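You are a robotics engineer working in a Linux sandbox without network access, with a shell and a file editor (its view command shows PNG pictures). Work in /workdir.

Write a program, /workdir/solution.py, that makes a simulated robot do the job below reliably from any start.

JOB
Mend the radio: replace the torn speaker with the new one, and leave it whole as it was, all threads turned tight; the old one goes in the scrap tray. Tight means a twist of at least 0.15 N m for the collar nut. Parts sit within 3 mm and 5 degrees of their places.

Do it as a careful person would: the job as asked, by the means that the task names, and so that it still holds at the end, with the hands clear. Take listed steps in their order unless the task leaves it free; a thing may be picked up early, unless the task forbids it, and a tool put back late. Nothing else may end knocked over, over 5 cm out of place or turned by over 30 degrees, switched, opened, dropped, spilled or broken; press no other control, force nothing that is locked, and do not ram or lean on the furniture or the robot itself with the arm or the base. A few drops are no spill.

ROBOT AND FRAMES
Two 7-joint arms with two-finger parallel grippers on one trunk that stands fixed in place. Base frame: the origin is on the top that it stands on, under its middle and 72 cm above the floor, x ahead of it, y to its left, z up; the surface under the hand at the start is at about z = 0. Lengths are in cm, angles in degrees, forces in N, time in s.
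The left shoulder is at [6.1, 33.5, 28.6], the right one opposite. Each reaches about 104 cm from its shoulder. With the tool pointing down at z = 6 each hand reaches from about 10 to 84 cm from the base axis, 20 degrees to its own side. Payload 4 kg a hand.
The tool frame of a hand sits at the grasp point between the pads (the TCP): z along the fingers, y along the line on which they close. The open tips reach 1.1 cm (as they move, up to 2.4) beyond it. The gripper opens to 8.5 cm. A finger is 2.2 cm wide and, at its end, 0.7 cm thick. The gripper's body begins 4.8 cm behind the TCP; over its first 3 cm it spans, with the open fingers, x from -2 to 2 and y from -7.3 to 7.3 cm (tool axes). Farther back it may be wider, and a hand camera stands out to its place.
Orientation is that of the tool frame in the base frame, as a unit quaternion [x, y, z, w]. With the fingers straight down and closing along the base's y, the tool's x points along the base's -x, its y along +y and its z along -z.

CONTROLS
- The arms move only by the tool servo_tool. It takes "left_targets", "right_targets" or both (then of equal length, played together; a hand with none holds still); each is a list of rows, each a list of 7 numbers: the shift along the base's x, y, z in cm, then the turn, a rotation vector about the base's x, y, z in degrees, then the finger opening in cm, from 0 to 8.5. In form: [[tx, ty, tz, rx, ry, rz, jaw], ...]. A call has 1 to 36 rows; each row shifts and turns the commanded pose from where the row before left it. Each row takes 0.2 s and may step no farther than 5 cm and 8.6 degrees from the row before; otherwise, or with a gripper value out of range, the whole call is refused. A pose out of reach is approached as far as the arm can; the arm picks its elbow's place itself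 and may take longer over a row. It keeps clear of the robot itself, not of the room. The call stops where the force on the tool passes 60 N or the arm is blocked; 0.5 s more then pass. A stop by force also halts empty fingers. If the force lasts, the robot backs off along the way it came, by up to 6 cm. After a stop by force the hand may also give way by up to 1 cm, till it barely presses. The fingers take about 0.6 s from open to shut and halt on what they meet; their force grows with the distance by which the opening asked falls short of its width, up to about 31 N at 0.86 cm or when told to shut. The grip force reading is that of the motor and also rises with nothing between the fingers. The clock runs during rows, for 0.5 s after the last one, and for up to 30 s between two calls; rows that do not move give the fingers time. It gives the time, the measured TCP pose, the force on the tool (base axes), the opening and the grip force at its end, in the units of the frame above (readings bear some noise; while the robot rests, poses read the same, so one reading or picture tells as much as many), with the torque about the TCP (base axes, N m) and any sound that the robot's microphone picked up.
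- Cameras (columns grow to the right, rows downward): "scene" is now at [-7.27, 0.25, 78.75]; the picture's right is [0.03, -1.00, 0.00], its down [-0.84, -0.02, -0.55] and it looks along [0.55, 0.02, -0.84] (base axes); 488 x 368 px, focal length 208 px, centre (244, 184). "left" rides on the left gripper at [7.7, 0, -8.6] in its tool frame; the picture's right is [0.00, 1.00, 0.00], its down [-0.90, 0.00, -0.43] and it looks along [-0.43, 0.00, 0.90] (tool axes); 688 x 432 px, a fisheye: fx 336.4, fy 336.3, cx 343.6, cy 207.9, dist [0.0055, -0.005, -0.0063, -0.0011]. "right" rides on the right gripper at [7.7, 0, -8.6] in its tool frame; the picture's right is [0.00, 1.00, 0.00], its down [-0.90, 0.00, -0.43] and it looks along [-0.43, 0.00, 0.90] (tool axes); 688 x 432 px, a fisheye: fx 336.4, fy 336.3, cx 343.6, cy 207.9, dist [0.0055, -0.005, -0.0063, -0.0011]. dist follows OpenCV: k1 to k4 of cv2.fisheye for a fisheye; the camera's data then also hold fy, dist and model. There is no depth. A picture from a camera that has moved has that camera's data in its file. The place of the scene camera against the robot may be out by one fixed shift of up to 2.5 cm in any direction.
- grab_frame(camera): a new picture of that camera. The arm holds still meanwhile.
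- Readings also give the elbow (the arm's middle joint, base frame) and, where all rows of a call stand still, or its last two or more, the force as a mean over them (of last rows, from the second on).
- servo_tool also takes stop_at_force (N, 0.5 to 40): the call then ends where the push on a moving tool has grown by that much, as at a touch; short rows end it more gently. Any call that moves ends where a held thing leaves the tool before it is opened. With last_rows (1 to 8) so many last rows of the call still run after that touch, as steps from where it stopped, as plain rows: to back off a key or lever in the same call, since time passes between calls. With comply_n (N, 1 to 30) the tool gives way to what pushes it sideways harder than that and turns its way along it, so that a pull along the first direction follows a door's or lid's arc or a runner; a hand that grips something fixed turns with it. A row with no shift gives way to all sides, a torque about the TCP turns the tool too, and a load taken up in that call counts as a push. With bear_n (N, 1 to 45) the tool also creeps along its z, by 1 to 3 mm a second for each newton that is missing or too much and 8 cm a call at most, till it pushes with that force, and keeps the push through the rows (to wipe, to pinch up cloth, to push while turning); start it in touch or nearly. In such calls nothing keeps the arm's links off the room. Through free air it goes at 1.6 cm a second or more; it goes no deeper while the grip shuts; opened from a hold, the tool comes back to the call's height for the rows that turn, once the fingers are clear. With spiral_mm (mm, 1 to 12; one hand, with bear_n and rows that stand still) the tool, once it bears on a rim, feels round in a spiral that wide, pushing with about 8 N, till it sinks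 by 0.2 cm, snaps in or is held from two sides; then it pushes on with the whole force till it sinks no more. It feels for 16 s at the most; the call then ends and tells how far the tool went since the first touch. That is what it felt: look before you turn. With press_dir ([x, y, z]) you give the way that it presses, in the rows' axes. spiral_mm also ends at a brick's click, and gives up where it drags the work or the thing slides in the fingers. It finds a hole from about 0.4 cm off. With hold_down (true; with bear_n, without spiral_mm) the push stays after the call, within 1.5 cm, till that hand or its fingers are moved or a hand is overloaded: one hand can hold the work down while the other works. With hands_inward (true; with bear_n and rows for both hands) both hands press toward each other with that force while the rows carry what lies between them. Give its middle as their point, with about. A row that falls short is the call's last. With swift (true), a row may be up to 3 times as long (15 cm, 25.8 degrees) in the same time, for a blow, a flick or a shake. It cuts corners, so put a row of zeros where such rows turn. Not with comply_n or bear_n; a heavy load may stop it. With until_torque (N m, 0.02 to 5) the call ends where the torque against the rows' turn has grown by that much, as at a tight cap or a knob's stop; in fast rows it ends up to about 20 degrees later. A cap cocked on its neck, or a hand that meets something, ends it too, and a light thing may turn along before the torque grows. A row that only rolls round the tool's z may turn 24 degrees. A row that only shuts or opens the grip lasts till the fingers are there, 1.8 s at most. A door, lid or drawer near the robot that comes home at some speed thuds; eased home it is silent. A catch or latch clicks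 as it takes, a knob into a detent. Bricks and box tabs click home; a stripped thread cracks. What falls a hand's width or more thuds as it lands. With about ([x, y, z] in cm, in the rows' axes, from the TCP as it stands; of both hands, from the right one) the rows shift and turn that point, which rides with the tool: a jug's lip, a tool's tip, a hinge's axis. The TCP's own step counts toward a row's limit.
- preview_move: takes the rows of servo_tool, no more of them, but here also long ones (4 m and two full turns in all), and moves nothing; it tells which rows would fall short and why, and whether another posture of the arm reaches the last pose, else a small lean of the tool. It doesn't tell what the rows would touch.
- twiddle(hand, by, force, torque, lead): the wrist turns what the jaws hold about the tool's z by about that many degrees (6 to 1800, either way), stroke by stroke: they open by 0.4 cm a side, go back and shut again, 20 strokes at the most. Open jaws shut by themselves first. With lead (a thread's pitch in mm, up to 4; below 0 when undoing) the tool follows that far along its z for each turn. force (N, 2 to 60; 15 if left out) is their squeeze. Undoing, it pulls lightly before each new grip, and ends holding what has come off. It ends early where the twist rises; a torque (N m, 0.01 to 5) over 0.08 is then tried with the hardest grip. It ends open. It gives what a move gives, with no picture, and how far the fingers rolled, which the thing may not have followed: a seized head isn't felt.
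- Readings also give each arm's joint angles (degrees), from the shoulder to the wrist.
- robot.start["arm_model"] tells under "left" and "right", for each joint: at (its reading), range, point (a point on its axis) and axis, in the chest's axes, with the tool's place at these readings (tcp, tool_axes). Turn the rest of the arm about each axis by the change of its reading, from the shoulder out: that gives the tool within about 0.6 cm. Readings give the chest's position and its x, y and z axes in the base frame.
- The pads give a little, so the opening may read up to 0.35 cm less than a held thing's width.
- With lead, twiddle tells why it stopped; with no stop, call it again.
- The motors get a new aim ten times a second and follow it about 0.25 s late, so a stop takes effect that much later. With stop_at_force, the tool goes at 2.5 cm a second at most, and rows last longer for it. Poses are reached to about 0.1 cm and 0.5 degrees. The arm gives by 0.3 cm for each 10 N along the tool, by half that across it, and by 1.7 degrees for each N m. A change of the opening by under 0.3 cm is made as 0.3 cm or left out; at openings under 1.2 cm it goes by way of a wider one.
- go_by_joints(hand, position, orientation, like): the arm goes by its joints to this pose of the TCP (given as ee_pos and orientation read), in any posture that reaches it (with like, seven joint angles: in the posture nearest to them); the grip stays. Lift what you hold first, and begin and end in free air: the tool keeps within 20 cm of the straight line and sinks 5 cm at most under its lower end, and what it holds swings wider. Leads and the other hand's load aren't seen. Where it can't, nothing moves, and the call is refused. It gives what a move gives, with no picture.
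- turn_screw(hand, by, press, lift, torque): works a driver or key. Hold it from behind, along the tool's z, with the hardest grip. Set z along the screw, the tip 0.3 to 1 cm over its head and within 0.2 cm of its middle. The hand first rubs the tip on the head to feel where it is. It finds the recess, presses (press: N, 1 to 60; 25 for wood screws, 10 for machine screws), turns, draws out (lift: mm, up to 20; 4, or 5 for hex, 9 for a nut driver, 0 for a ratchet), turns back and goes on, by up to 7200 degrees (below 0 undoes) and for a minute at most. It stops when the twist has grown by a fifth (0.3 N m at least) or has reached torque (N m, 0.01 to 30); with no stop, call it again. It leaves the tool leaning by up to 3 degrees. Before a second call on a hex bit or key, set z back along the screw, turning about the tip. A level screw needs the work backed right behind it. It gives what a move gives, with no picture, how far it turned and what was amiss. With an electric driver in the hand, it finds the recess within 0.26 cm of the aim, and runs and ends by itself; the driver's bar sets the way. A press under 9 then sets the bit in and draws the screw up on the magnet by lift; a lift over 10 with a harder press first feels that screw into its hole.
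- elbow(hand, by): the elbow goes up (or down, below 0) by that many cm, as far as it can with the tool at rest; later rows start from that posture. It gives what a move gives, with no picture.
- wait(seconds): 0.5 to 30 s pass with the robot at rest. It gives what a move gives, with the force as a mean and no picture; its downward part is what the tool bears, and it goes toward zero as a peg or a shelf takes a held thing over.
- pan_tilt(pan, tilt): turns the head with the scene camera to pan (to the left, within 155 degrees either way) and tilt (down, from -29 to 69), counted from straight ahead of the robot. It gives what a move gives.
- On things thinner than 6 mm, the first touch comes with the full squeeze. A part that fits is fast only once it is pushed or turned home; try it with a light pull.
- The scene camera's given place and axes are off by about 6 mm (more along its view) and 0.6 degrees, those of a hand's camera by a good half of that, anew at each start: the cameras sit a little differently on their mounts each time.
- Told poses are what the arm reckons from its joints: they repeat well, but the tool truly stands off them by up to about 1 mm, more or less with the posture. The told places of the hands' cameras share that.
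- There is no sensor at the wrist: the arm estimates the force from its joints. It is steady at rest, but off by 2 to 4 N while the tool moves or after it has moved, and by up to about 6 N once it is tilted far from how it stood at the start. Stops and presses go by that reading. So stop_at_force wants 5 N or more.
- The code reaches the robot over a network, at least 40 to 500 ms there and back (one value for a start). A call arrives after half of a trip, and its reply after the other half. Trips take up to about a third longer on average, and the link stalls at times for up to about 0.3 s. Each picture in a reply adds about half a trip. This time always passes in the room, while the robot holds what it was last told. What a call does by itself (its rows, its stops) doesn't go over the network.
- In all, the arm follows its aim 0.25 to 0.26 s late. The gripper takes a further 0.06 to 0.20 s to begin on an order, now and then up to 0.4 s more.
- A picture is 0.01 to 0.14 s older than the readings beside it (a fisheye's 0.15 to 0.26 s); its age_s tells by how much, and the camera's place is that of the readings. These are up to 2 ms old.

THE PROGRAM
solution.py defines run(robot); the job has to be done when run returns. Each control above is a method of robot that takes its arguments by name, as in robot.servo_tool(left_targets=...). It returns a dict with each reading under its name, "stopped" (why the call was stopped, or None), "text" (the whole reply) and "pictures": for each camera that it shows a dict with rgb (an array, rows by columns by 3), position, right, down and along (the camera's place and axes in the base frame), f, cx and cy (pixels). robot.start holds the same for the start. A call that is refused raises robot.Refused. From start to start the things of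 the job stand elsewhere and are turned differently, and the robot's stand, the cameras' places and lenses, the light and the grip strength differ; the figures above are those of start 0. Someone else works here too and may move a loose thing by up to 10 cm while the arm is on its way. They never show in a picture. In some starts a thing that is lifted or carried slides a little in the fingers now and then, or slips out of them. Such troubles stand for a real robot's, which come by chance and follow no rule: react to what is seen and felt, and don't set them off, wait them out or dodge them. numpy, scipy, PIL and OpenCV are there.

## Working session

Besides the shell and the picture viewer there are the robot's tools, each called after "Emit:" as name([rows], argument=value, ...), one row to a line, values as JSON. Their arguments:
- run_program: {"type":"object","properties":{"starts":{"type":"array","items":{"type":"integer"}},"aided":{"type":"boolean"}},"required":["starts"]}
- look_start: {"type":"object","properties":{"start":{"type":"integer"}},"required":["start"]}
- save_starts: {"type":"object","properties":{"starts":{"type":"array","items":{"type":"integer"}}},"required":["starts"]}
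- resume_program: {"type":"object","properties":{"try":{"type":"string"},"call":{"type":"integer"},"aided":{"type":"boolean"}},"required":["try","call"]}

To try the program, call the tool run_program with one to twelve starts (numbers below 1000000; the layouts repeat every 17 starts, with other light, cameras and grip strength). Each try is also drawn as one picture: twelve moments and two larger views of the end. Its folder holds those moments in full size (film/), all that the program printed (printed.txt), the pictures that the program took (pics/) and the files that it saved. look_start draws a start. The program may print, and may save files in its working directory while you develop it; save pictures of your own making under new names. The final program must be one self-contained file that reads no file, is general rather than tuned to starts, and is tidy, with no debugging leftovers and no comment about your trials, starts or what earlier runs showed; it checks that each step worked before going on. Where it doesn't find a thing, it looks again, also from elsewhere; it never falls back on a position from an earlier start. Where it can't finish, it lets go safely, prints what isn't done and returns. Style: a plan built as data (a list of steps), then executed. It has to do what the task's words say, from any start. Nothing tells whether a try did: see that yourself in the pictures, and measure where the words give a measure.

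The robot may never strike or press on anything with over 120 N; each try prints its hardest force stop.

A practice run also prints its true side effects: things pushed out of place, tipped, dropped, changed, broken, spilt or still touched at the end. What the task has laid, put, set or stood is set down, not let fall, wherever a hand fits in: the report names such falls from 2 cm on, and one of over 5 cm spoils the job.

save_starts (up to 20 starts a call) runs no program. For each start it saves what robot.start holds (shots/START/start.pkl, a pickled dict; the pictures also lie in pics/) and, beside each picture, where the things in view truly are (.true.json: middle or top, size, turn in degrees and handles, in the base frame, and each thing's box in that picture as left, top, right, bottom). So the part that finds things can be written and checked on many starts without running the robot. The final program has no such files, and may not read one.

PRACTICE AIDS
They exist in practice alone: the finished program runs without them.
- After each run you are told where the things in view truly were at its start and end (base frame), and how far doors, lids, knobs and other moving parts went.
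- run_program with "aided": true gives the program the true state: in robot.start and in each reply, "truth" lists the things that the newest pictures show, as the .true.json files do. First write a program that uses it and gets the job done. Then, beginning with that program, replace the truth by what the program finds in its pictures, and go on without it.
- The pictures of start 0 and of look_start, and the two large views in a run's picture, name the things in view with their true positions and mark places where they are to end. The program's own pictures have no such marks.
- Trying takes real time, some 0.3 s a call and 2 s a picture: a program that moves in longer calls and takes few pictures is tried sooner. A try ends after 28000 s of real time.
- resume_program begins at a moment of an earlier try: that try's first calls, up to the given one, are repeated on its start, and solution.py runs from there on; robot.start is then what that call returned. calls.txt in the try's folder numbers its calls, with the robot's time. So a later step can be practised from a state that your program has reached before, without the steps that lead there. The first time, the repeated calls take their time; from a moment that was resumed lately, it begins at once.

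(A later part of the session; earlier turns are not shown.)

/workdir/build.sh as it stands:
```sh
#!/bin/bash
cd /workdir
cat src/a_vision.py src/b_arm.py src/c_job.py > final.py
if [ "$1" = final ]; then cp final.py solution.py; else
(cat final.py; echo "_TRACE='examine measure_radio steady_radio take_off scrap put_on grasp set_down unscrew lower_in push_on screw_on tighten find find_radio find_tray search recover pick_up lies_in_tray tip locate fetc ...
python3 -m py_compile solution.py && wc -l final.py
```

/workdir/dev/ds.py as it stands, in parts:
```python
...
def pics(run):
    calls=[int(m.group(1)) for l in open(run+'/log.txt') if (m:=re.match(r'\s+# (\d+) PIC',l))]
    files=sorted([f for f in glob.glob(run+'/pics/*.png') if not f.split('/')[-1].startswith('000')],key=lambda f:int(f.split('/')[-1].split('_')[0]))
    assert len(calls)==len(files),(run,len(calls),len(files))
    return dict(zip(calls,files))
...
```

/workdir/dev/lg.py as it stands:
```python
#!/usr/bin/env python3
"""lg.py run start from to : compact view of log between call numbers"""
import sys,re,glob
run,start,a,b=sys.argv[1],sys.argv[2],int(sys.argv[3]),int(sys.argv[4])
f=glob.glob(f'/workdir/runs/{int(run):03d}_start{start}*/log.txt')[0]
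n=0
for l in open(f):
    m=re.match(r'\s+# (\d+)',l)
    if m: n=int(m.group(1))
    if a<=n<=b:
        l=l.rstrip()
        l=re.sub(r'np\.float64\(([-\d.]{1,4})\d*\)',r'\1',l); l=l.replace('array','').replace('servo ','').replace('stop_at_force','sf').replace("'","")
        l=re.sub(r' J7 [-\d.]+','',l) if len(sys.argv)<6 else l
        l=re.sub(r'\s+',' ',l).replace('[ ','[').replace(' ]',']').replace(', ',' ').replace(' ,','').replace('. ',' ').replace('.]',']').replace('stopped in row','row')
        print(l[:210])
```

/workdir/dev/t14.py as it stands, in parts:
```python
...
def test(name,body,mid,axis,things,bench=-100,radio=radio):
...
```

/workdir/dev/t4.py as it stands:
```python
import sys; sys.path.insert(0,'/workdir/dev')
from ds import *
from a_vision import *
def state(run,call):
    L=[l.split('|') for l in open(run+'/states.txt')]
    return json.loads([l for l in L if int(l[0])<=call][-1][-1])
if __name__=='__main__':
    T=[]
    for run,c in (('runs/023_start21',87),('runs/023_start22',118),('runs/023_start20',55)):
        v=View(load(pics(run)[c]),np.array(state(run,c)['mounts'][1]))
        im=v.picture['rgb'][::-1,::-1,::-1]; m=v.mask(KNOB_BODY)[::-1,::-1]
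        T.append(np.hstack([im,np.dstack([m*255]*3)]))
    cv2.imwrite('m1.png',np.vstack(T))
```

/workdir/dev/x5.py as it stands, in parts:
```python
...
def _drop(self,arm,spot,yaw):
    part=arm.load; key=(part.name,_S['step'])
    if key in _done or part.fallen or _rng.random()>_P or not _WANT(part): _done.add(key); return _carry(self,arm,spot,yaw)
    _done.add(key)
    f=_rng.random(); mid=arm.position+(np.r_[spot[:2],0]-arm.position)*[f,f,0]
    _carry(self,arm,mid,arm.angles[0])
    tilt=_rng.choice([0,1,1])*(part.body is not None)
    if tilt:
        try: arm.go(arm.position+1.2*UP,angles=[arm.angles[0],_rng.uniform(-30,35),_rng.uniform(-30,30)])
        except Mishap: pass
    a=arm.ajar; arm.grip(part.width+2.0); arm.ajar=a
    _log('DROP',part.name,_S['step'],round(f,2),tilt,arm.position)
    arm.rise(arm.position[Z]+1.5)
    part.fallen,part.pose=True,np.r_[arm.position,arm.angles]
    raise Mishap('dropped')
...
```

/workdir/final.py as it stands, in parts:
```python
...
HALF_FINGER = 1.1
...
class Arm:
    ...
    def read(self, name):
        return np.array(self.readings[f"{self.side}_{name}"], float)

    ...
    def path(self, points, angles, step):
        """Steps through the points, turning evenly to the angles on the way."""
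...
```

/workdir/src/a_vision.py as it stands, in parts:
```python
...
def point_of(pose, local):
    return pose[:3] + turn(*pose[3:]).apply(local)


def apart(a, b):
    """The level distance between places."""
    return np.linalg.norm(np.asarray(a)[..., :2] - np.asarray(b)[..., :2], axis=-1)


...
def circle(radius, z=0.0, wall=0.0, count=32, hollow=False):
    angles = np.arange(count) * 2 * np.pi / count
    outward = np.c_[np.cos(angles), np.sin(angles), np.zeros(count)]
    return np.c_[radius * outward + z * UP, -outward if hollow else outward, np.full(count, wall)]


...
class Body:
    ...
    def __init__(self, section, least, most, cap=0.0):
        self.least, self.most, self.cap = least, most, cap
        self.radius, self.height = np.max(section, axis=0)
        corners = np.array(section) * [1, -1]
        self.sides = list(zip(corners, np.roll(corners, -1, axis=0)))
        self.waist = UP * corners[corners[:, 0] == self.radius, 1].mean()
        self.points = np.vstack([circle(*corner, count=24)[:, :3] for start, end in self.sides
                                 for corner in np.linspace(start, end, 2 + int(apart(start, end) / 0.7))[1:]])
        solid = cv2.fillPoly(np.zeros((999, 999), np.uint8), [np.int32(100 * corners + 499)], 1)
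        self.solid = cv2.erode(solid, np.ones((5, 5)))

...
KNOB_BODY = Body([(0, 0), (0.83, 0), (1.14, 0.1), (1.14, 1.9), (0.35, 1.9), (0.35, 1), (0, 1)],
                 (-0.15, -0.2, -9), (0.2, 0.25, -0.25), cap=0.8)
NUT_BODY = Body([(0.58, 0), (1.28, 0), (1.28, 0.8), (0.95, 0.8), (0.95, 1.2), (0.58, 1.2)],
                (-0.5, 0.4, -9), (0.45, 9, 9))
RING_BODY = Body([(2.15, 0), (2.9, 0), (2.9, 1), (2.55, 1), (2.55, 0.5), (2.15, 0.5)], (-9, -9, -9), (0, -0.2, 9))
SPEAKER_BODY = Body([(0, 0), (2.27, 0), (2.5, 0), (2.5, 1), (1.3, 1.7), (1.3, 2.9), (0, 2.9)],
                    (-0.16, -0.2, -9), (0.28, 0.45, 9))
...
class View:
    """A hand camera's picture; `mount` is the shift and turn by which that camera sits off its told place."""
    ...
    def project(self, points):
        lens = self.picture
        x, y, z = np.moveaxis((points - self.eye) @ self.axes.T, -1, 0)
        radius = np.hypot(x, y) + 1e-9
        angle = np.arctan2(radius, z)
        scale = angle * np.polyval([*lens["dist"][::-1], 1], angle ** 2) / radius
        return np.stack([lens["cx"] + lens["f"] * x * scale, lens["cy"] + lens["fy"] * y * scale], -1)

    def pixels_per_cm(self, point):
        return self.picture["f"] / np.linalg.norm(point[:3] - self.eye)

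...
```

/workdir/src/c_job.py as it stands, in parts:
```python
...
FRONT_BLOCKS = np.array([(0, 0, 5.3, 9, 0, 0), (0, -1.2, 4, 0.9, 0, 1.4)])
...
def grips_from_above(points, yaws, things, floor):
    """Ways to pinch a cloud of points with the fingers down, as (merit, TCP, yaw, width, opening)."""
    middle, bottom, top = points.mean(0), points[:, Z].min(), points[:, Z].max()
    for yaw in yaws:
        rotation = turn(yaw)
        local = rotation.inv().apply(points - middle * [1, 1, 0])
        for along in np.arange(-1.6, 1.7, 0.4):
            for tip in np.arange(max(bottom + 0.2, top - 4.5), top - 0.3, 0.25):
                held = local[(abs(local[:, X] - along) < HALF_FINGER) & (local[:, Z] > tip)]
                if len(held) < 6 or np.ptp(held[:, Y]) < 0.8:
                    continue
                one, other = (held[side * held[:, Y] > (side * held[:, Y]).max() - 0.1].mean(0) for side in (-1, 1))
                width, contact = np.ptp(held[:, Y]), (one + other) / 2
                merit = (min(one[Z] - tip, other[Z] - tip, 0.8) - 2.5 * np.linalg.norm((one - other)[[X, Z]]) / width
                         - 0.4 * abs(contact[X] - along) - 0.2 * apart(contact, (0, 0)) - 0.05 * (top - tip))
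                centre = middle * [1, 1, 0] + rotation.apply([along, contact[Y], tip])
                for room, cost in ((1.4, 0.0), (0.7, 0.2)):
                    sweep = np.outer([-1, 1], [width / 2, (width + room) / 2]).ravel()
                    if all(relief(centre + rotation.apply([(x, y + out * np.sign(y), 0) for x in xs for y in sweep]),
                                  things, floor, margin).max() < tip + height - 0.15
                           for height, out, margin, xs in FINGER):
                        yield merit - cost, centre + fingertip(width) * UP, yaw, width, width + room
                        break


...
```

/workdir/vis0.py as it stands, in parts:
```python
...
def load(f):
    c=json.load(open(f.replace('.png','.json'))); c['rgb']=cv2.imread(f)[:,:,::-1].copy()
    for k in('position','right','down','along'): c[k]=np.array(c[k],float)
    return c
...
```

```bash
cd /workdir && python3 - <<'E'
p='src/c_job.py'; s=open(p).read()
def rep(a,b):
    global s
    assert s.count(a)==1,(s.count(a),a)
    s=s.replace(a,b)
rep('''                held = local[(abs(local[:, X] - along) < HALF_FINGER) & (local[:, Z] > tip)]
''','''                held, nearly = (local[(abs(local[:, X] - along) < HALF_FINGER + more) & (local[:, Z] > tip - more)]
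                                for more in (0, 0.3))
''')
rep('''                         - 0.4 * abs(contact[X] - along) - 0.2 * apart(contact, (0, 0)) - 0.05 * (top - tip))
''','''                         - 0.4 * abs(contact[X] - along) - 0.2 * apart(contact, (0, 0)) - 0.05 * (top - tip)
                         - 1.3 * (np.ptp(nearly[:, Y]) - width))
''')
rep('''    """Ways to pinch a cloud of points with the fingers down, as (merit, TCP, yaw, width, opening)."""''','''    """Ways to pinch a cloud of points with the fingers down, as (merit, TCP, yaw, width, opening).

    It counts for a grip if it touches well within the pads, on facing spots near the middle, and at the widest.
    """''')
open(p,'w').write(s)
p='src/a_vision.py'; s=open(p).read()
rep('circle(*corner, count=24)','circle(*corner, count=48)')
open(p,'w').write(s)
E
cat >> dev/t14.py <<'E'
test('torn51',SPEAKER_BODY,(45.9,18.0,4.0),(0.4,0.1,-.91),[],-70,np.array([43,17,6.18,-0.5,0,0.]))
test('mat side',SPEAKER_BODY,(42.4,41.5,3.09),(-.43,-.72,.54),[])
test('knob side',KNOB_BODY,(30,0,2.32),(.6,.8,0),[],-70)
test('nut side',NUT_BODY,(30,0,2.46),(.6,.8,0),[],-70)
test('nut flat',NUT_BODY,(30,0,1.78),(0,0,1),[],-70)
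test('nut by wall',NUT_BODY,(35.3,12,1.78),(0,0,1),[],-70)
test('ring flat',RING_BODY,(30,0,1.68),(0,0,1),[],-70)
test('ring by wall',RING_BODY,(42,29,1.68),(0,0,1),[])
test('nut cocked',NUT_BODY,(39.3,10.9,8.7),(0,-.7,.7),[(radio,FRONT_BLOCKS)],-70)
E
./build.sh; python3 dev/t14.py
```

```text
1244 final.py
corner 241 0.4s
   -0.18 [43.77 22.18  5.99] yaw -110 w 2.99 open 3.69 tip 3.62
   -0.65 [43.41 21.95  5.36] yaw -140 w 3.98 open 5.38 tip 3.12
   -1.07 [43.54 21.89  7.2 ] yaw -125 w 3.37 open 4.77 tip 4.87
   -1.31 [43.79 22.32  8.28] yaw -170 w 2.63 open 4.03 tip 5.87
ring52 137 0.4s
   -0.79 [46.26 11.56  8.51] yaw -180 w 4.60 open 6.00 tip 6.36
   -1.12 [46.18 12.71  6.34] yaw -135 w 5.50 open 6.90 tip 4.36
   -1.36 [46.28 13.65  8.78] yaw -60 w 0.90 open 1.60 tip 6.36
   -1.37 [45.53 12.22  6.36] yaw -120 w 5.41 open 6.81 tip 4.36
ring50 2 0.1s
   -3.24 [43.02 11.75  6.4 ] yaw -45 w 4.24 open 5.64 tip 4.20
   -4.91 [42.06 11.36  6.84] yaw -30 w 2.78 open 3.48 tip 4.45
seat 923 0.3s
   0.73 [42.   21.    5.71] yaw -120 w 5.00 open 6.40 tip 3.63
   0.73 [42.   21.    5.71] yaw -105 w 5.00 open 6.40 tip 3.63
   0.73 [42.   21.    5.71] yaw -75 w 5.00 open 6.40 tip 3.63
   0.73 [42.   21.    5.71] yaw -150 w 5.00 open 6.40 tip 3.63
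ring on spk 374 0.2s
   0.49 [42.5  22.01  7.33] yaw -90 w 5.80 open 7.20 tip 5.43
   0.44 [42.5  22.01  7.33] yaw -105 w 5.83 open 7.23 tip 5.43
   0.44 [42.5  22.01  7.33] yaw -75 w 5.83 open 7.23 tip 5.43
   0.39 [42.5  22.01  7.32] yaw -120 w 5.86 open 7.26 tip 5.43
side floor 310 0.3s
   -0.41 [38.75 20.1   5.31] yaw -85 w 4.72 open 6.12 tip 3.18
   -0.45 [38.81 18.99  5.27] yaw -100 w 4.96 open 6.36 tip 3.18
   -0.47 [39.54 19.79  7.85] yaw -40 w 1.31 open 2.71 tip 5.43
   -0.67 [40.22 19.91  6.35] yaw -145 w 4.48 open 5.88 tip 4.18
torn51 234 0.3s
   0.28 [44.84 17.74  6.76] yaw 14 w 2.60 open 4.00 tip 4.35
   0.09 [45.6  17.88  7.25] yaw -1 w 2.65 open 4.05 tip 4.85
   0.09 [45.58 17.97  7.25] yaw -151 w 2.65 open 4.05 tip 4.85
   -0.09 [46.45 18.02  5.24] yaw -91 w 4.64 open 6.04 tip 3.10
mat side 1789 0.5s
   0.45 [42.08 40.97  4.81] yaw -121 w 5.00 open 6.40 tip 2.73
   0.41 [41.87 41.62  4.09] yaw -76 w 4.78 open 6.18 tip 1.98
   0.41 [42.75 41.09  4.09] yaw -166 w 4.78 open 6.18 tip 1.98
   0.40 [42.1  40.92  4.79] yaw -136 w 5.10 open 6.50 tip 2.73
knob side 862 0.2s
   0.64 [30.03  0.04  3.8 ] yaw -127 w 2.28 open 3.68 tip 1.38
   0.58 [30.  -0.   3.8] yaw -37 w 1.90 open 3.30 tip 1.38
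   0.40 [29.96  0.03  3.76] yaw -82 w 2.88 open 4.28 tip 1.38
   0.40 [30.04 -0.03  3.76] yaw 8 w 2.88 open 4.28 tip 1.38
nut side 959 0.3s
   0.60 [30.03  0.04  4.04] yaw -127 w 2.56 open 3.96 tip 1.63
   0.48 [30.    0.07  4.03] yaw -142 w 2.68 open 4.08 tip 1.63
   0.48 [30.06  0.02  4.03] yaw -112 w 2.68 open 4.08 tip 1.63
   0.48 [30.  -0.   3.8] yaw -37 w 1.20 open 2.60 tip 1.38
nut flat 324 0.1s
   0.55 [30.    0.    3.79] yaw -45 w 2.56 open 3.96 tip 1.38
   0.55 [30.    0.    3.79] yaw -30 w 2.56 open 3.96 tip 1.38
   0.55 [30.   -0.    3.79] yaw 0 w 2.56 open 3.96 tip 1.38
   0.55 [30.    0.    3.79] yaw -150 w 2.56 open 3.96 tip 1.38
nut by wall 32 0.1s
   0.51 [35.3  12.    4.04] yaw 0 w 2.56 open 3.96 tip 1.63
   0.23 [34.53 11.79  4.04] yaw 15 w 2.56 open 3.96 tip 1.63
   0.23 [34.53 12.21  4.04] yaw -15 w 2.56 open 3.96 tip 1.63
   -0.32 [33.91 11.2   4.05] yaw -150 w 2.22 open 3.62 tip 1.63
ring flat 216 0.1s
   0.51 [30.   -0.    3.29] yaw 0 w 5.80 open 7.20 tip 1.38
   0.51 [30.    0.    3.29] yaw -75 w 5.80 open 7.20 tip 1.38
   0.51 [30.    0.    3.29] yaw -15 w 5.80 open 7.20 tip 1.38
   0.51 [30.   -0.    3.29] yaw 15 w 5.80 open 7.20 tip 1.38
ring by wall 47 0.0s
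   0.51 [42.   29.    3.29] yaw -90 w 5.80 open 7.20 tip 1.38
   0.39 [41.9  29.39  3.29] yaw -75 w 5.80 open 7.20 tip 1.38
   0.39 [42.1  29.39  3.29] yaw -105 w 5.80 open 7.20 tip 1.38
   0.03 [41.6  29.69  3.54] yaw -60 w 5.80 open 7.20 tip 1.63
nut cocked 776 0.3s
   0.62 [39.3  10.87 10.22] yaw -90 w 2.56 open 3.96 tip 7.80
   0.60 [39.27 10.86 10.21] yaw -75 w 2.66 open 4.06 tip 7.80
   0.60 [39.33 10.86 10.21] yaw -105 w 2.66 open 4.06 tip 7.80
   0.51 [39.35 10.84 10.21] yaw -120 w 2.68 open 4.08 tip 7.80
```

```bash
cd /workdir && sed -e 's/^_P=0.45/_P=0.9/' -e 's/^_WANT=.*/_WANT=lambda part: part.fixing is None/' -e "s/f=_rng.random(); mid=/f=_rng.random(); f=(f if part.name=='front' or _S['step']=='scrap' else 0.6*f if _S['step']=='take_off' else 1-0.6*f); mid=/" dev/x5.py > dev/x6.py && grep -n '_rng.random()' dev/x6.py && ./build.sh dev dev/x6.py
```

```text
7:    if key in _done or part.fallen or _rng.random()>_P or not _WANT(part): _done.add(key); return _carry(self,arm,spot,yaw)
9:    f=_rng.random(); f=(f if part.name=='front' or _S['step']=='scrap' else 0.6*f if _S['step']=='take_off' else 1-0.6*f); mid=arm.position+(np.r_[spot[:2],0]-arm.position)*[f,f,0]
1244 final.py
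```

Emit:
run_program(starts=[56,57,58,59,60,61], aided=true)

```text
start 56: the program ran to its end; ended at 675 s after 369 calls; force stops 0; side effects: none; picture: runs/029_start56/film.png
truly, at the start (base frame, cm): new speaker middle [53.0, 17.0, 2.7], turned -57.0 degrees; radio front middle [42.0, 17.0, 6.5], turned -90.0 degrees; collar nut middle [39.4, 11.4, 6.8], turned -90.0 degrees; radio knob middle [39.4, 11.4, 8.6], turned -90.0 degrees; collar nut middle [44.6, 11.4, 6.8], turned -90.0 degrees; radio knob middle [44.6, 11.4, 8.6], turned -90.0 degrees; scrap tray top [46.5, -13.0, 1.6], turned -90.0 degrees; scrap tray middle [46.5, -13.0, 2.6], turned -90.0 degrees; glue tube middle [63.0, 45.0, 4.2], turned -90.0 degrees; paste jar middle [63.0, 54.0, 3.6], turned -90.0 degrees; radio case middle [42.4, 17.0, 5.1], turned -90.0 degrees; teal work mat middle [38.0, 17.0, 0.6], turned -90.0 degrees; radio leaflet middle [67.5, 17.0, 13.3], turned -90.0 degrees; flux bottle middle [73.5, 42.7, 4.7], turned -90.0 degrees; supplies mat middle [68.0, 49.5, 0.6], turned -90.0 degrees; solder tube middle [73.5, 49.5, 4.7], turned -90.0 degrees
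truly, at the end (base frame, cm): new speaker middle [53.0, 17.0, 2.7], turned -57.0 degrees; speaker ring middle [40.0, 32.3, 1.7], turned -101.0 degrees; radio front middle [28.6, 22.9, 2.3], turned -90.0 degrees; collar nut middle [30.6, 2.9, 1.8], turned 60.0 degrees; radio knob middle [30.6, 9.0, 2.2], turned -88.0 degrees; collar nut middle [36.1, -1.2, 1.8], turned 60.0 degrees; radio knob middle [42.0, 1.4, 2.2], turned -90.0 degrees; torn speaker middle [44.5, 18.3, 3.1], turned -96.0 degrees; scrap tray top [46.5, -13.0, 1.6], turned -90.0 degrees; scrap tray middle [46.5, -13.0, 2.6], turned -90.0 degrees; blue cloth middle [27.3, 66.9, 2.1], its own corners [[34.6, 75.7, 0.1], [23.8, 73.7, 0.1], [21.6, 57.8, 0.1], [39.1, 67.4, 1.5]], 22% lying open; glue tube middle [63.0, 45.0, 4.2], turned -90.0 degrees; paste jar middle [63.0, 54.0, 3.6], turned -90.0 degrees; radio case middle [42.4, 16.8, 5.1], turned -90.0 degrees; supplies mat middle [68.0, 49.5, 0.6], turned -90.0 degrees; teal work mat middle [38.0, 17.0, 0.6], turned -90.0 degrees
[369@675] Stopped: the torn speaker lies where the fingers don't fit. Not done: scrap torn speaker; put on new speaker; put on ring; put on front; put

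start 57: the program ran to its end; ended at 1741 s after 863 calls; force stops 0; side effects: none; picture: runs/029_start57/film.png
truly, at the start (base frame, cm): new speaker middle [38.0, 34.1, 2.7], turned -23.0 degrees; radio front middle [42.0, 17.0, 6.5], turned -90.0 degrees; collar nut middle [39.4, 11.4, 6.8], turned -90.0 degrees; radio knob middle [39.4, 11.4, 8.6], turned -90.0 degrees; collar nut middle [44.6, 11.4, 6.8], turned -90.0 degrees; radio knob middle [44.6, 11.4, 8.6], turned -90.0 degrees; scrap tray top [46.5, -13.0, 1.6], turned -90.0 degrees; radio case middle [42.4, 17.0, 5.1], turned -90.0 degrees; teal work mat middle [38.0, 17.0, 0.6], turned -90.0 degrees; glue tube middle [63.0, 45.0, 4.2], turned -90.0 degrees; scrap tray middle [46.5, -13.0, 2.6], turned -90.0 degrees; radio leaflet middle [67.3, 14.3, 13.3], turned -90.0 degrees; paste jar middle [63.0, 54.0, 3.6], turned -90.0 degrees; flux bottle middle [73.5, 42.7, 4.7], turned -90.0 degrees; supplies mat middle [68.0, 49.5, 0.6], turned -90.0 degrees; solder tube middle [73.5, 49.5, 4.7], turned -90.0 degrees
truly, at the end (base frame, cm): radio front middle [42.3, 16.9, 6.5], turned -89.0 degrees; collar nut middle [39.7, 11.2, 6.8], turned 47.0 degrees; radio knob middle [39.7, 11.2, 8.6], turned -90.0 degrees; collar nut middle [44.9, 11.3, 6.8], turned 47.0 degrees; radio knob middle [44.9, 11.3, 8.6], turned -91.0 degrees; torn speaker middle [46.6, -13.0, 3.1], turned -89.0 degrees; scrap tray top [46.5, -13.0, 1.6], turned -90.0 degrees; scrap tray middle [46.5, -13.0, 2.6], turned -90.0 degrees; blue cloth middle [27.3, 66.9, 2.1], its own corners [[34.6, 75.7, 0.1], [23.8, 73.7, 0.1], [21.6, 57.8, 0.1], [39.1, 67.4, 1.5]], 22% lying open; glue tube middle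 [63.0, 45.0, 4.2], turned -90.0 degrees; paste jar middle [63.0, 54.0, 3.6], turned -90.0 degrees; radio case middle [42.6, 16.9, 5.1], turned -89.0 degrees; supplies mat middle [68.0, 49.5, 0.6], turned -90.0 degrees; teal work mat middle [38.0, 17.0, 0.6], turned -90.0 degrees; contact spray can middle [73.5, 56.3, 6.2], turned -90.0 degrees; solder tube middle [73.5, 49.5, 4.7], turned -90.0 degrees
[510@1005] put on ring: the fingers missed the ring
[863@1740] The radio is mended.

start 58: the program ran to its end; ended at 1316 s after 760 calls; force stops 0; side effects: none; picture: runs/029_start58/film.png
truly, at the start (base frame, cm): new speaker middle [44.5, 32.8, 2.7], turned -162.0 degrees; radio front middle [42.0, 17.0, 6.5], turned -90.0 degrees; collar nut middle [39.4, 11.4, 6.8], turned -90.0 degrees; radio knob middle [39.4, 11.4, 8.6], turned -90.0 degrees; collar nut middle [44.6, 11.4, 6.8], turned -90.0 degrees; radio knob middle [44.6, 11.4, 8.6], turned -90.0 degrees; scrap tray top [46.5, -13.0, 1.6], turned -90.0 degrees; scrap tray middle [46.5, -13.0, 2.6], turned -90.0 degrees; glue tube middle [63.0, 45.0, 4.2], turned -90.0 degrees; radio case middle [42.4, 17.0, 5.1], turned -90.0 degrees; paste jar middle [63.0, 54.0, 3.6], turned -90.0 degrees; teal work mat middle [38.0, 17.0, 0.6], turned -90.0 degrees; flux bottle middle [73.5, 42.7, 4.7], turned -90.0 degrees; supplies mat middle [68.0, 49.5, 0.6], turned -90.0 degrees; solder tube middle [73.5, 49.5, 4.7], turned -90.0 degrees; radio leaflet middle [67.5, 15.8, 13.3], turned -90.0 degrees
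truly, at the end (base frame, cm): radio front middle [42.1, 17.2, 6.5], turned -90.0 degrees; collar nut middle [39.5, 11.6, 6.8], turned 163.0 degrees; radio knob middle [39.5, 11.6, 8.6], turned -97.0 degrees; collar nut middle [44.7, 11.5, 6.8], turned 43.0 degrees; radio knob middle [44.7, 11.5, 8.6], turned -93.0 degrees; torn speaker middle [47.1, -12.9, 3.5], turned -164.0 degrees; scrap tray top [46.5, -13.0, 1.6], turned -90.0 degrees; scrap tray middle [46.5, -13.0, 2.6], turned -90.0 degrees; blue cloth middle [27.3, 66.9, 2.1], its own corners [[34.6, 75.7, 0.1], [23.8, 73.7, 0.1], [21.6, 57.8, 0.1], [39.1, 67.4, 1.5]], 22% lying open; glue tube middle [63.0, 45.0, 4.2], turned -90.0 degrees; paste jar middle [63.0, 54.0, 3.6], turned -90.0 degrees; radio case middle [42.4, 17.1, 5.1], turned -90.0 degrees; supplies mat middle [68.0, 49.5, 0.6], turned -90.0 degrees; teal work mat middle [38.0, 17.0, 0.6], turned -90.0 degrees; contact spray can middle [73.5, 56.3, 6.2], turned -90.0 degrees; solder tube middle [73.5, 49.5, 4.7], turned -90.0 degrees
[760@1316] The radio is mended.

start 59: the program ran to its end; ended at 1647 s after 823 calls; force stops 0; side effects: none; picture: runs/029_start59/film.png
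truly, at the start (base frame, cm): new speaker middle [41.8, 31.0, 2.7], turned -151.0 degrees; radio front middle [42.0, 17.0, 6.5], turned -90.0 degrees; collar nut middle [39.4, 11.4, 6.8], turned -90.0 degrees; radio knob middle [39.4, 11.4, 8.6], turned -90.0 degrees; collar nut middle [44.6, 11.4, 6.8], turned -90.0 degrees; radio knob middle [44.6, 11.4, 8.6], turned -90.0 degrees; scrap tray top [46.5, -13.0, 1.6], turned -90.0 degrees; scrap tray middle [46.5, -13.0, 2.6], turned -90.0 degrees; radio case middle [42.4, 17.0, 5.1], turned -90.0 degrees; teal work mat middle [38.0, 17.0, 0.6], turned -90.0 degrees; radio leaflet middle [66.9, 15.4, 13.3], turned -91.0 degrees; glue tube middle [63.0, 45.0, 4.2], turned -90.0 degrees
truly, at the end (base frame, cm): radio front middle [42.3, 16.8, 6.5], turned -89.0 degrees; collar nut middle [39.8, 11.2, 6.8], turned 46.0 degrees; radio knob middle [39.8, 11.2, 8.6], turned -91.0 degrees; collar nut middle [45.0, 11.3, 6.8], turned 49.0 degrees; radio knob middle [45.0, 11.3, 8.6], turned -91.0 degrees; torn speaker middle [47.0, -13.8, 3.1], turned 171.0 degrees; scrap tray top [46.5, -13.0, 1.6], turned -90.0 degrees; scrap tray middle [46.5, -13.0, 2.6], turned -90.0 degrees; blue cloth middle [27.3, 66.9, 2.1], its own corners [[34.6, 75.7, 0.1], [23.8, 73.7, 0.1], [21.6, 57.8, 0.1], [39.1, 67.4, 1.5]], 22% lying open; glue tube middle [63.0, 45.0, 4.2], turned -90.0 degrees; paste jar middle [63.0, 54.0, 3.6], turned -90.0 degrees; radio case middle [42.7, 16.9, 5.1], turned -89.0 degrees; supplies mat middle [68.0, 49.5, 0.6], turned -90.0 degrees; teal work mat middle [38.0, 17.0, 0.6], turned -90.0 degrees; contact spray can middle [73.5, 56.3, 6.2], turned -90.0 degrees; solder tube middle [73.5, 49.5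, 4.7], turned -90.0 degrees
[823@1647] The radio is mended.

start 60: the program ran to its end; ended at 1398 s after 831 calls; force stops 0; side effects: none; picture: runs/029_start60/film.png
truly, at the start (base frame, cm): new speaker middle [46.1, 31.1, 2.7], turned 157.0 degrees; radio front middle [42.0, 17.0, 6.5], turned -90.0 degrees; collar nut middle [39.4, 11.4, 6.8], turned -90.0 degrees; radio knob middle [39.4, 11.4, 8.6], turned -90.0 degrees; collar nut middle [44.6, 11.4, 6.8], turned -90.0 degrees; radio knob middle [44.6, 11.4, 8.6], turned -90.0 degrees; scrap tray top [46.5, -13.0, 1.6], turned -90.0 degrees; glue tube middle [63.0, 45.0, 4.2], turned -90.0 degrees; paste jar middle [63.0, 54.0, 3.6], turned -90.0 degrees; flux bottle middle [73.5, 42.7, 4.7], turned -90.0 degrees; radio leaflet middle [67.5, 16.8, 13.3], turned -90.0 degrees; solder tube middle [73.5, 49.5, 4.7], turned -90.0 degrees; supplies mat middle [68.0, 49.5, 0.6], turned -90.0 degrees; contact spray can middle [73.5, 56.3, 6.2], turned -90.0 degrees; scrap tray middle [46.5, -13.0, 2.6], turned -90.0 degrees; radio case middle [42.4, 17.0, 5.1], turned -90.0 degrees
truly, at the end (base frame, cm): radio front middle [42.2, 17.0, 6.5], turned -90.0 degrees; collar nut middle [39.5, 11.4, 6.8], turned 45.0 degrees; radio knob middle [39.5, 11.4, 8.6], turned -91.0 degrees; collar nut middle [44.7, 11.4, 6.8], turned 43.0 degrees; radio knob middle [44.7, 11.4, 8.6], turned -91.0 degrees; torn speaker middle [46.6, -13.0, 3.1], turned -166.0 degrees; scrap tray top [46.5, -13.0, 1.6], turned -90.0 degrees; scrap tray middle [46.5, -13.0, 2.6], turned -90.0 degrees; blue cloth middle [27.3, 66.9, 2.1], its own corners [[34.6, 75.7, 0.1], [23.8, 73.7, 0.1], [21.6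, 57.8, 0.1], [39.1, 67.4, 1.5]], 22% lying open; glue tube middle [63.0, 45.0, 4.2], turned -90.0 degrees; paste jar middle [63.0, 54.0, 3.6], turned -90.0 degrees; radio case middle [42.5, 17.0, 5.1], turned -91.0 degrees; supplies mat middle [68.0, 49.5, 0.6], turned -90.0 degrees; teal work mat middle [38.0, 17.0, 0.6], turned -90.0 degrees; contact spray can middle [73.5, 56.3, 6.2], turned -90.0 degrees; solder tube middle [73.5, 49.5, 4.7], turned -90.0 degrees
[831@1398] The radio is mended.

start 61: the program ran to its end; ended at 1838 s after 886 calls; force stops 0; side effects: none; picture: runs/029_start61/film.png
truly, at the start (base frame, cm): new speaker middle [51.0, 30.5, 2.7], turned -165.0 degrees; radio front middle [42.0, 17.0, 6.5], turned -90.0 degrees; collar nut middle [39.4, 11.4, 6.8], turned -90.0 degrees; radio knob middle [39.4, 11.4, 8.6], turned -90.0 degrees; collar nut middle [44.6, 11.4, 6.8], turned -90.0 degrees; radio knob middle [44.6, 11.4, 8.6], turned -90.0 degrees; scrap tray top [46.5, -13.0, 1.6], turned -90.0 degrees; scrap tray middle [46.5, -13.0, 2.6], turned -90.0 degrees; radio case middle [42.4, 17.0, 5.1], turned -90.0 degrees; teal work mat middle [38.0, 17.0, 0.6], turned -90.0 degrees; radio leaflet middle [67.5, 17.0, 13.3], turned -90.0 degrees
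truly, at the end (base frame, cm): radio front middle [42.3, 16.7, 6.5], turned -90.0 degrees; collar nut middle [39.6, 11.1, 6.8], turned 61.0 degrees; radio knob middle [39.6, 11.1, 8.6], turned -91.0 degrees; collar nut middle [44.8, 11.1, 6.8], turned 46.0 degrees; radio knob middle [44.8, 11.1, 8.6], turned -91.0 degrees; torn speaker middle [46.9, -12.9, 3.1], turned 37.0 degrees; scrap tray top [46.5, -13.1, 1.6], turned -90.0 degrees; scrap tray middle [46.5, -13.1, 2.6], turned -90.0 degrees; blue cloth middle [27.3, 66.9, 2.1], its own corners [[34.6, 75.7, 0.1], [23.8, 73.7, 0.1], [21.6, 57.8, 0.1], [39.1, 67.4, 1.5]], 22% lying open; glue tube middle [63.0, 45.0, 4.2], turned -90.0 degrees; paste jar middle [63.0, 54.0, 3.6], turned -90.0 degrees; radio case middle [42.6, 16.7, 5.1], turned -90.0 degrees; supplies mat middle [68.0, 49.5, 0.6], turned -90.0 degrees; teal work mat middle [38.0, 16.9, 0.6], turned -90.0 degrees; contact spray can middle [73.5, 56.3, 6.2], turned -90.0 degrees; solder tube middle [73.5, 49.5, 4.7], turned -90.0 degrees
[124@288] take off near nut: the near nut slipped out
[150@333] take off near nut: the fingers missed the near nut
[886@1838] The radio is mended.
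```

```bash
cd /workdir; for s in 56 57 58 59 60 61; do echo == $s; python3 dev/ev.py 29 $s | cut -c1-330; done; python3 dev/lg.py 29 56 345 369 | grep -E 'fit|TRUE torn|PIC' | cut -c1-150
```

```text
== 56

203 DROP front take_off 0.56 FETCH_FRONT204 T(33.8 20.1 4.7 33)
258 DROP ring take_off 0.56 T(41.0 27.6 3.9 58) ex262[40.9 27.5 3.9 59 s0.76] PICK_UP272 T(41.8 42.3 1.7 0) ex291[41.7 42.2 1.7 0 s0.81]
317 scrap
337 DROP torn speaker scrap
338 scrap T(44.5 18.3 3.1 4) ex341[51.0 -15.3 2.4 68 s0.42] ex353[44.6 18.3 3.0 0 s0.76] PICK_UP363
369 !! Stopped: the torn speaker lies where the fingers don't fit. Not done: scrap torn speaker; put on new spe
== 57

221 DROP ring take_off 0.57 T(43.1 32.6 1.7 180) ex225[43.2 32.7 1.6 180 s0.67] PICK_UP235 T(42.0 44.0 1.7 180) ex254[42.2 44.1 1.6 180 s0.68] TIP264 T(42.1 43.9 4.1 90) ex281[42.2 44.0 4.1 91 s0.66] TIP291 T(42.3 43.6 1.7 0) ex307[42.3 43.6 1.7 0 s0.73]
335 scrap T(46.6 -13.0 3.1 0) ex359[46.7 -12.9 3.0 0 s0.66]
386 DROP new speaker put_on T(42.4 20.9 4.0 23) ex390[42.4 20.9 4.1 26 s0.73] PICK_UP400 T(41.9 42.8 2.7 0) ex417[42.0 42.8 2.7 0 s0.78]
463 DROP ring put_on 0.87 T(39.8 23.3 4.4 110) ex467[39.9 23.4 4.3 110 s0.59] PICK_UP477 T(41.7 45.4 1.7 180) ex494[41.8 45.4 1.6 180 s0.66] TIP504
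510 !! put on ring: the fingers missed the ring T(33.8 43.3 1.7 180) ex514[33.9 43.3 1.6 180 s0.69] PICK_UP524 T(42.0 43.8 1.7 180) ex540[42.1 43.9 1.6 180 s0.67] TIP550 T(41.8 43.8 4.1 90) ex565[41.9 43.9 4.0 90 s0.63] TIP575 T(41.8 43.6 1.7 0) ex590[41.9 43.6 1.6 0 s0.75]
640 DROP front put_on 0.12 FETCH_FRONT641 T(30.0 22.1 2.3 0)
863 !! The radio is mended.
== 58

215 DROP front take_off 0.59 FETCH_FRONT216 T(33.7 20.2 4.7 32)
267 DROP ring take_off 0.49 T(40.1 28.6 3.5 41) ex271[39.9 28.7 3.5 42 s0.61] PICK_UP281 T(41.8 43.9 1.7 0) ex302[41.9 43.9 1.5 8 s0.62]
328 scrap
345 DROP torn speaker scrap
346 scrap T(44.3 18.8 3.9 55) ex349[50.4 -10.5 3.6 70 s0.33] ex361[44.4 18.9 4.0 56 s0.64] PICK_UP371 T(47.1 -12.9 3.5 58) ex390[47.2 -12.8 3.4 57 s0.73]
439 DROP ring put_on 0.56 T(40.4 27.9 3.9 58) ex443[40.1 27.9 3.9 57 s0.59] PICK_UP453 T(41.5 42.3 1.7 0) ex472[41.6 42.3 1.5 172 s0.48] ex482[28.7 66.9 2.3 60 s0.42] ex496[41.7 42.3 1.7 0 s0.62]
544 DROP front put_on 0.39 FETCH_FRONT545 T(33.0 21.8 4.6 31)
760 !! The radio is mended.
== 59

204 DROP front take_off 0.39 FETCH_FRONT205 T(35.5 18.9 5.6 47)
258 DROP ring take_off 0.25 T(41.2 24.4 6.1 10) ex262[41.4 24.5 5.8 28 s0.57] PICK_UP272 T(42.0 44.1 1.7 0) ex287[42.1 44.1 1.7 0 s0.76]
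315 scrap
333 DROP torn speaker scrap
334 scrap T(41.4 17.7 3.6 23) ex337[51.1 -15.3 2.3 68 s0.42] ex349[41.5 17.7 3.5 23 s0.84] PICK_UP359 T(47.0 -13.8 3.1 0) ex376[47.1 -13.8 3.0 0 s0.69]
403 DROP new speaker put_on T(42.3 28.6 3.1 58) ex407[42.4 28.6 3.1 58 s0.71] PICK_UP417 T(41.8 43.3 3.1 58) ex434[41.9 43.4 3.1 58 s0.75] TIP444 T(41.8 43.3 2.7 0) ex459[41.9 43.4 2.6 0 s0.80] PICK_UP469 T(42.0 44.0 2.7 0) ex485[42.1 44.0 2.5 0 s0.78]
530 DROP ring put_on 0.77 T(41.3 24.7 6.1 11) ex534[41.5 24.9 5.8 24 s0.58] PICK_UP544 T(42.0 43.5 1.7 0) ex560[42.1 43.5 1.7 0 s0.76]
610 DROP front put_on 0.9 FETCH_FRONT611 T(40.7 17.6 8.5 12)
823 !! The radio is mended.
== 60

205 DROP front take_off 0.18 FETCH_FRONT206 T(39.4 18.2 8.3 12)
257 DROP ring take_off 0.18 T(40.0 24.5 4.4 114) ex261[40.0 24.6 4.5 115 s0.56] PICK_UP271 T(41.8 44.2 1.7 180) ex288[41.8 44.3 1.5 180 s0.66] TIP298 T(41.7 44.1 4.1 90) ex313[41.7 44.2 4.1 89 s0.68] TIP323 T(41.7 44.0 1.7 0) ex339[41.7 44.1 1.6 0 s0.73]
365 scrap
384 DROP torn speaker scrap
385 scrap T(50.7 17.2 2.7 0) ex388[50.4 -15.2 3.2 70 s0.35] ex400[50.7 17.2 2.7 0 s0.67] PICK_UP410 T(46.6 -13.0 3.1 0) ex427[46.5 -13.0 3.0 0 s0.67]
455 DROP new speaker put_on T(42.0 21.0 3.7 0) ex459[42.0 20.9 3.7 0 s0.83] PICK_UP469 T(42.0 44.0 2.7 0) ex488[42.0 44.0 2.6 0 s0.78]
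536 DROP ring put_on 0.72 T(42.2 24.7 6.1 11) ex540[42.3 24.9 5.8 26 s0.58] PICK_UP550 T(41.7 43.7 1.7 0) ex566[41.6 43.7 1.6 0 s0.71]
614 DROP front put_on 0.93 FETCH_FRONT615 T(41.3 17.6 8.5 11)
831 !! The radio is mended.
== 61

124 !! take off near nut: the near nut slipped out T(32.6 4.9 1.8 0) T(44.7 11.3 6.8 0) ex131[32.7 5.0 1.8 8 s0.82]
150 !! take off near nut: the fingers missed the near nut
254 DROP front take_off 0.84 FETCH_FRONT255 T(30.8 21.7 2.3 0)
307 DROP ring take_off 0.12 T(40.6 24.3 4.4 115) ex311[40.6 24.2 4.4 115 s0.61] PICK_UP321 T(42.2 44.7 1.7 180) ex338[42.3 44.6 1.7 180 s0.68] TIP348 T(42.6 44.3 4.1 90) ex365[42.5 44.3 4.1 90 s0.68] TIP375 T(42.5 44.1 1.7 0) ex392[42.5 44.0 1.6 0 s0.75]
419 scrap
437 DROP torn speaker scrap
438 scrap T(40.8 17.3 4.3 143) ex441[51.1 -10.8 2.0 68 s0.36] ex453[40.9 17.3 4.1 142 s0.64] PICK_UP463 T(46.8 -12.9 3.1 180) ex480[46.9 -12.9 2.9 180 s0.80]
507 DROP new speaker put_on T(50.1 30.8 3.1 58) ex511[42.8 20.7 2.4 172 s0.37] ex521[50.2 30.7 3.0 59 s0.69] PICK_UP531 T(41.9 43.3 3.1 58) ex547[42.0 43.2 3.0 57 s0.76] TIP557 T(41.9 43.2 2.7 0) ex574[42.0 43.2 2.5 0 s0.81]
622 DROP ring put_on 0.66 T(41.6 24.5 6.1 10) ex626[41.7 24.6 5.6 30 s0.56] PICK_UP636 T(41.9 43.6 1.7 0) ex653[41.9 43.5 1.7 0 s0.75]
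886 !! The radio is mended.
 # 345 PIC right
 # 347 PIC right
 # 349 PIC right
 # 351 PIC right
 = fit_body (([50.99 -15.31 2.4]) ([0.93 0.01 0.37]) 0.42)
 # 353 PIC right
 # 355 PIC right
 # 357 PIC right
 # 359 PIC right
 # 361 PIC right
 # 363 PIC right
 = fit_body (([44.64 18.27 3.01]) ([-0.03 -0.08 1]) 0.76)
 # 365 PIC right
 = fit CASE (([42.05 16.76 5.71 -0.08 0  0]) 0.92)
PRINT Stopped: the torn speaker lies where the fingers dont fit Not done: scrap torn speaker; put on new speaker; put on ring; put on front; put on ne
```

```bash
cd /workdir && cat > dev/t15.py <<'E'
import sys; sys.path.insert(0,'/workdir/dev')
from ds import *
from t4 import state
from a_vision import *
run='runs/029_start56'; P=pics(run); st=state(run,366); radio=np.array([42.05,16.76,6.11,-0.08,0,0]); T=[]
for c in (355,357,359,361,363,365):
    v=View(load(P[c]),np.array(st['mounts'][1])); c0=point_of(radio,[0.5,-1.5,-2.5]); S=440; half=6.5
    q=v.project(c0); k=S/2/(half*v.pixels_per_cm(c0)); M=np.array([[-k,0,S/2+k*q[0]],[0,-k,S/2+k*q[1]]])
    im=cv2.warpAffine(np.ascontiguousarray(v.picture['rgb'][:,:,::-1]),M,(S,S),flags=cv2.INTER_CUBIC); im=cv2.convertScaleAbs(im,alpha=1.4)
    def pl(pts,col):
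        p=v.project(point_of(radio,np.array(pts,float)))@M[:,:2].T+M[:,2]
        for x in p: cv2.circle(im,tuple(int(round(a)) for a in x),1,col,-1)
    yb,zb,yr,zr=map(float,sys.argv[1:5])
    pl([(x,yb,zb) for x in np.arange(-4.5,4.6,0.5)],(0,255,255))
    pl([(x,yr,zr) for x in np.arange(-4,4.1,0.5)],(255,0,255))
    T.append(im)
cv2.imwrite('m1.png',np.vstack([np.hstack(T[:3]),np.hstack(T[3:])]))
E
python3 dev/t15.py -0.9 -2.9 -1.6 -2.5
```

```text
(no output)
```

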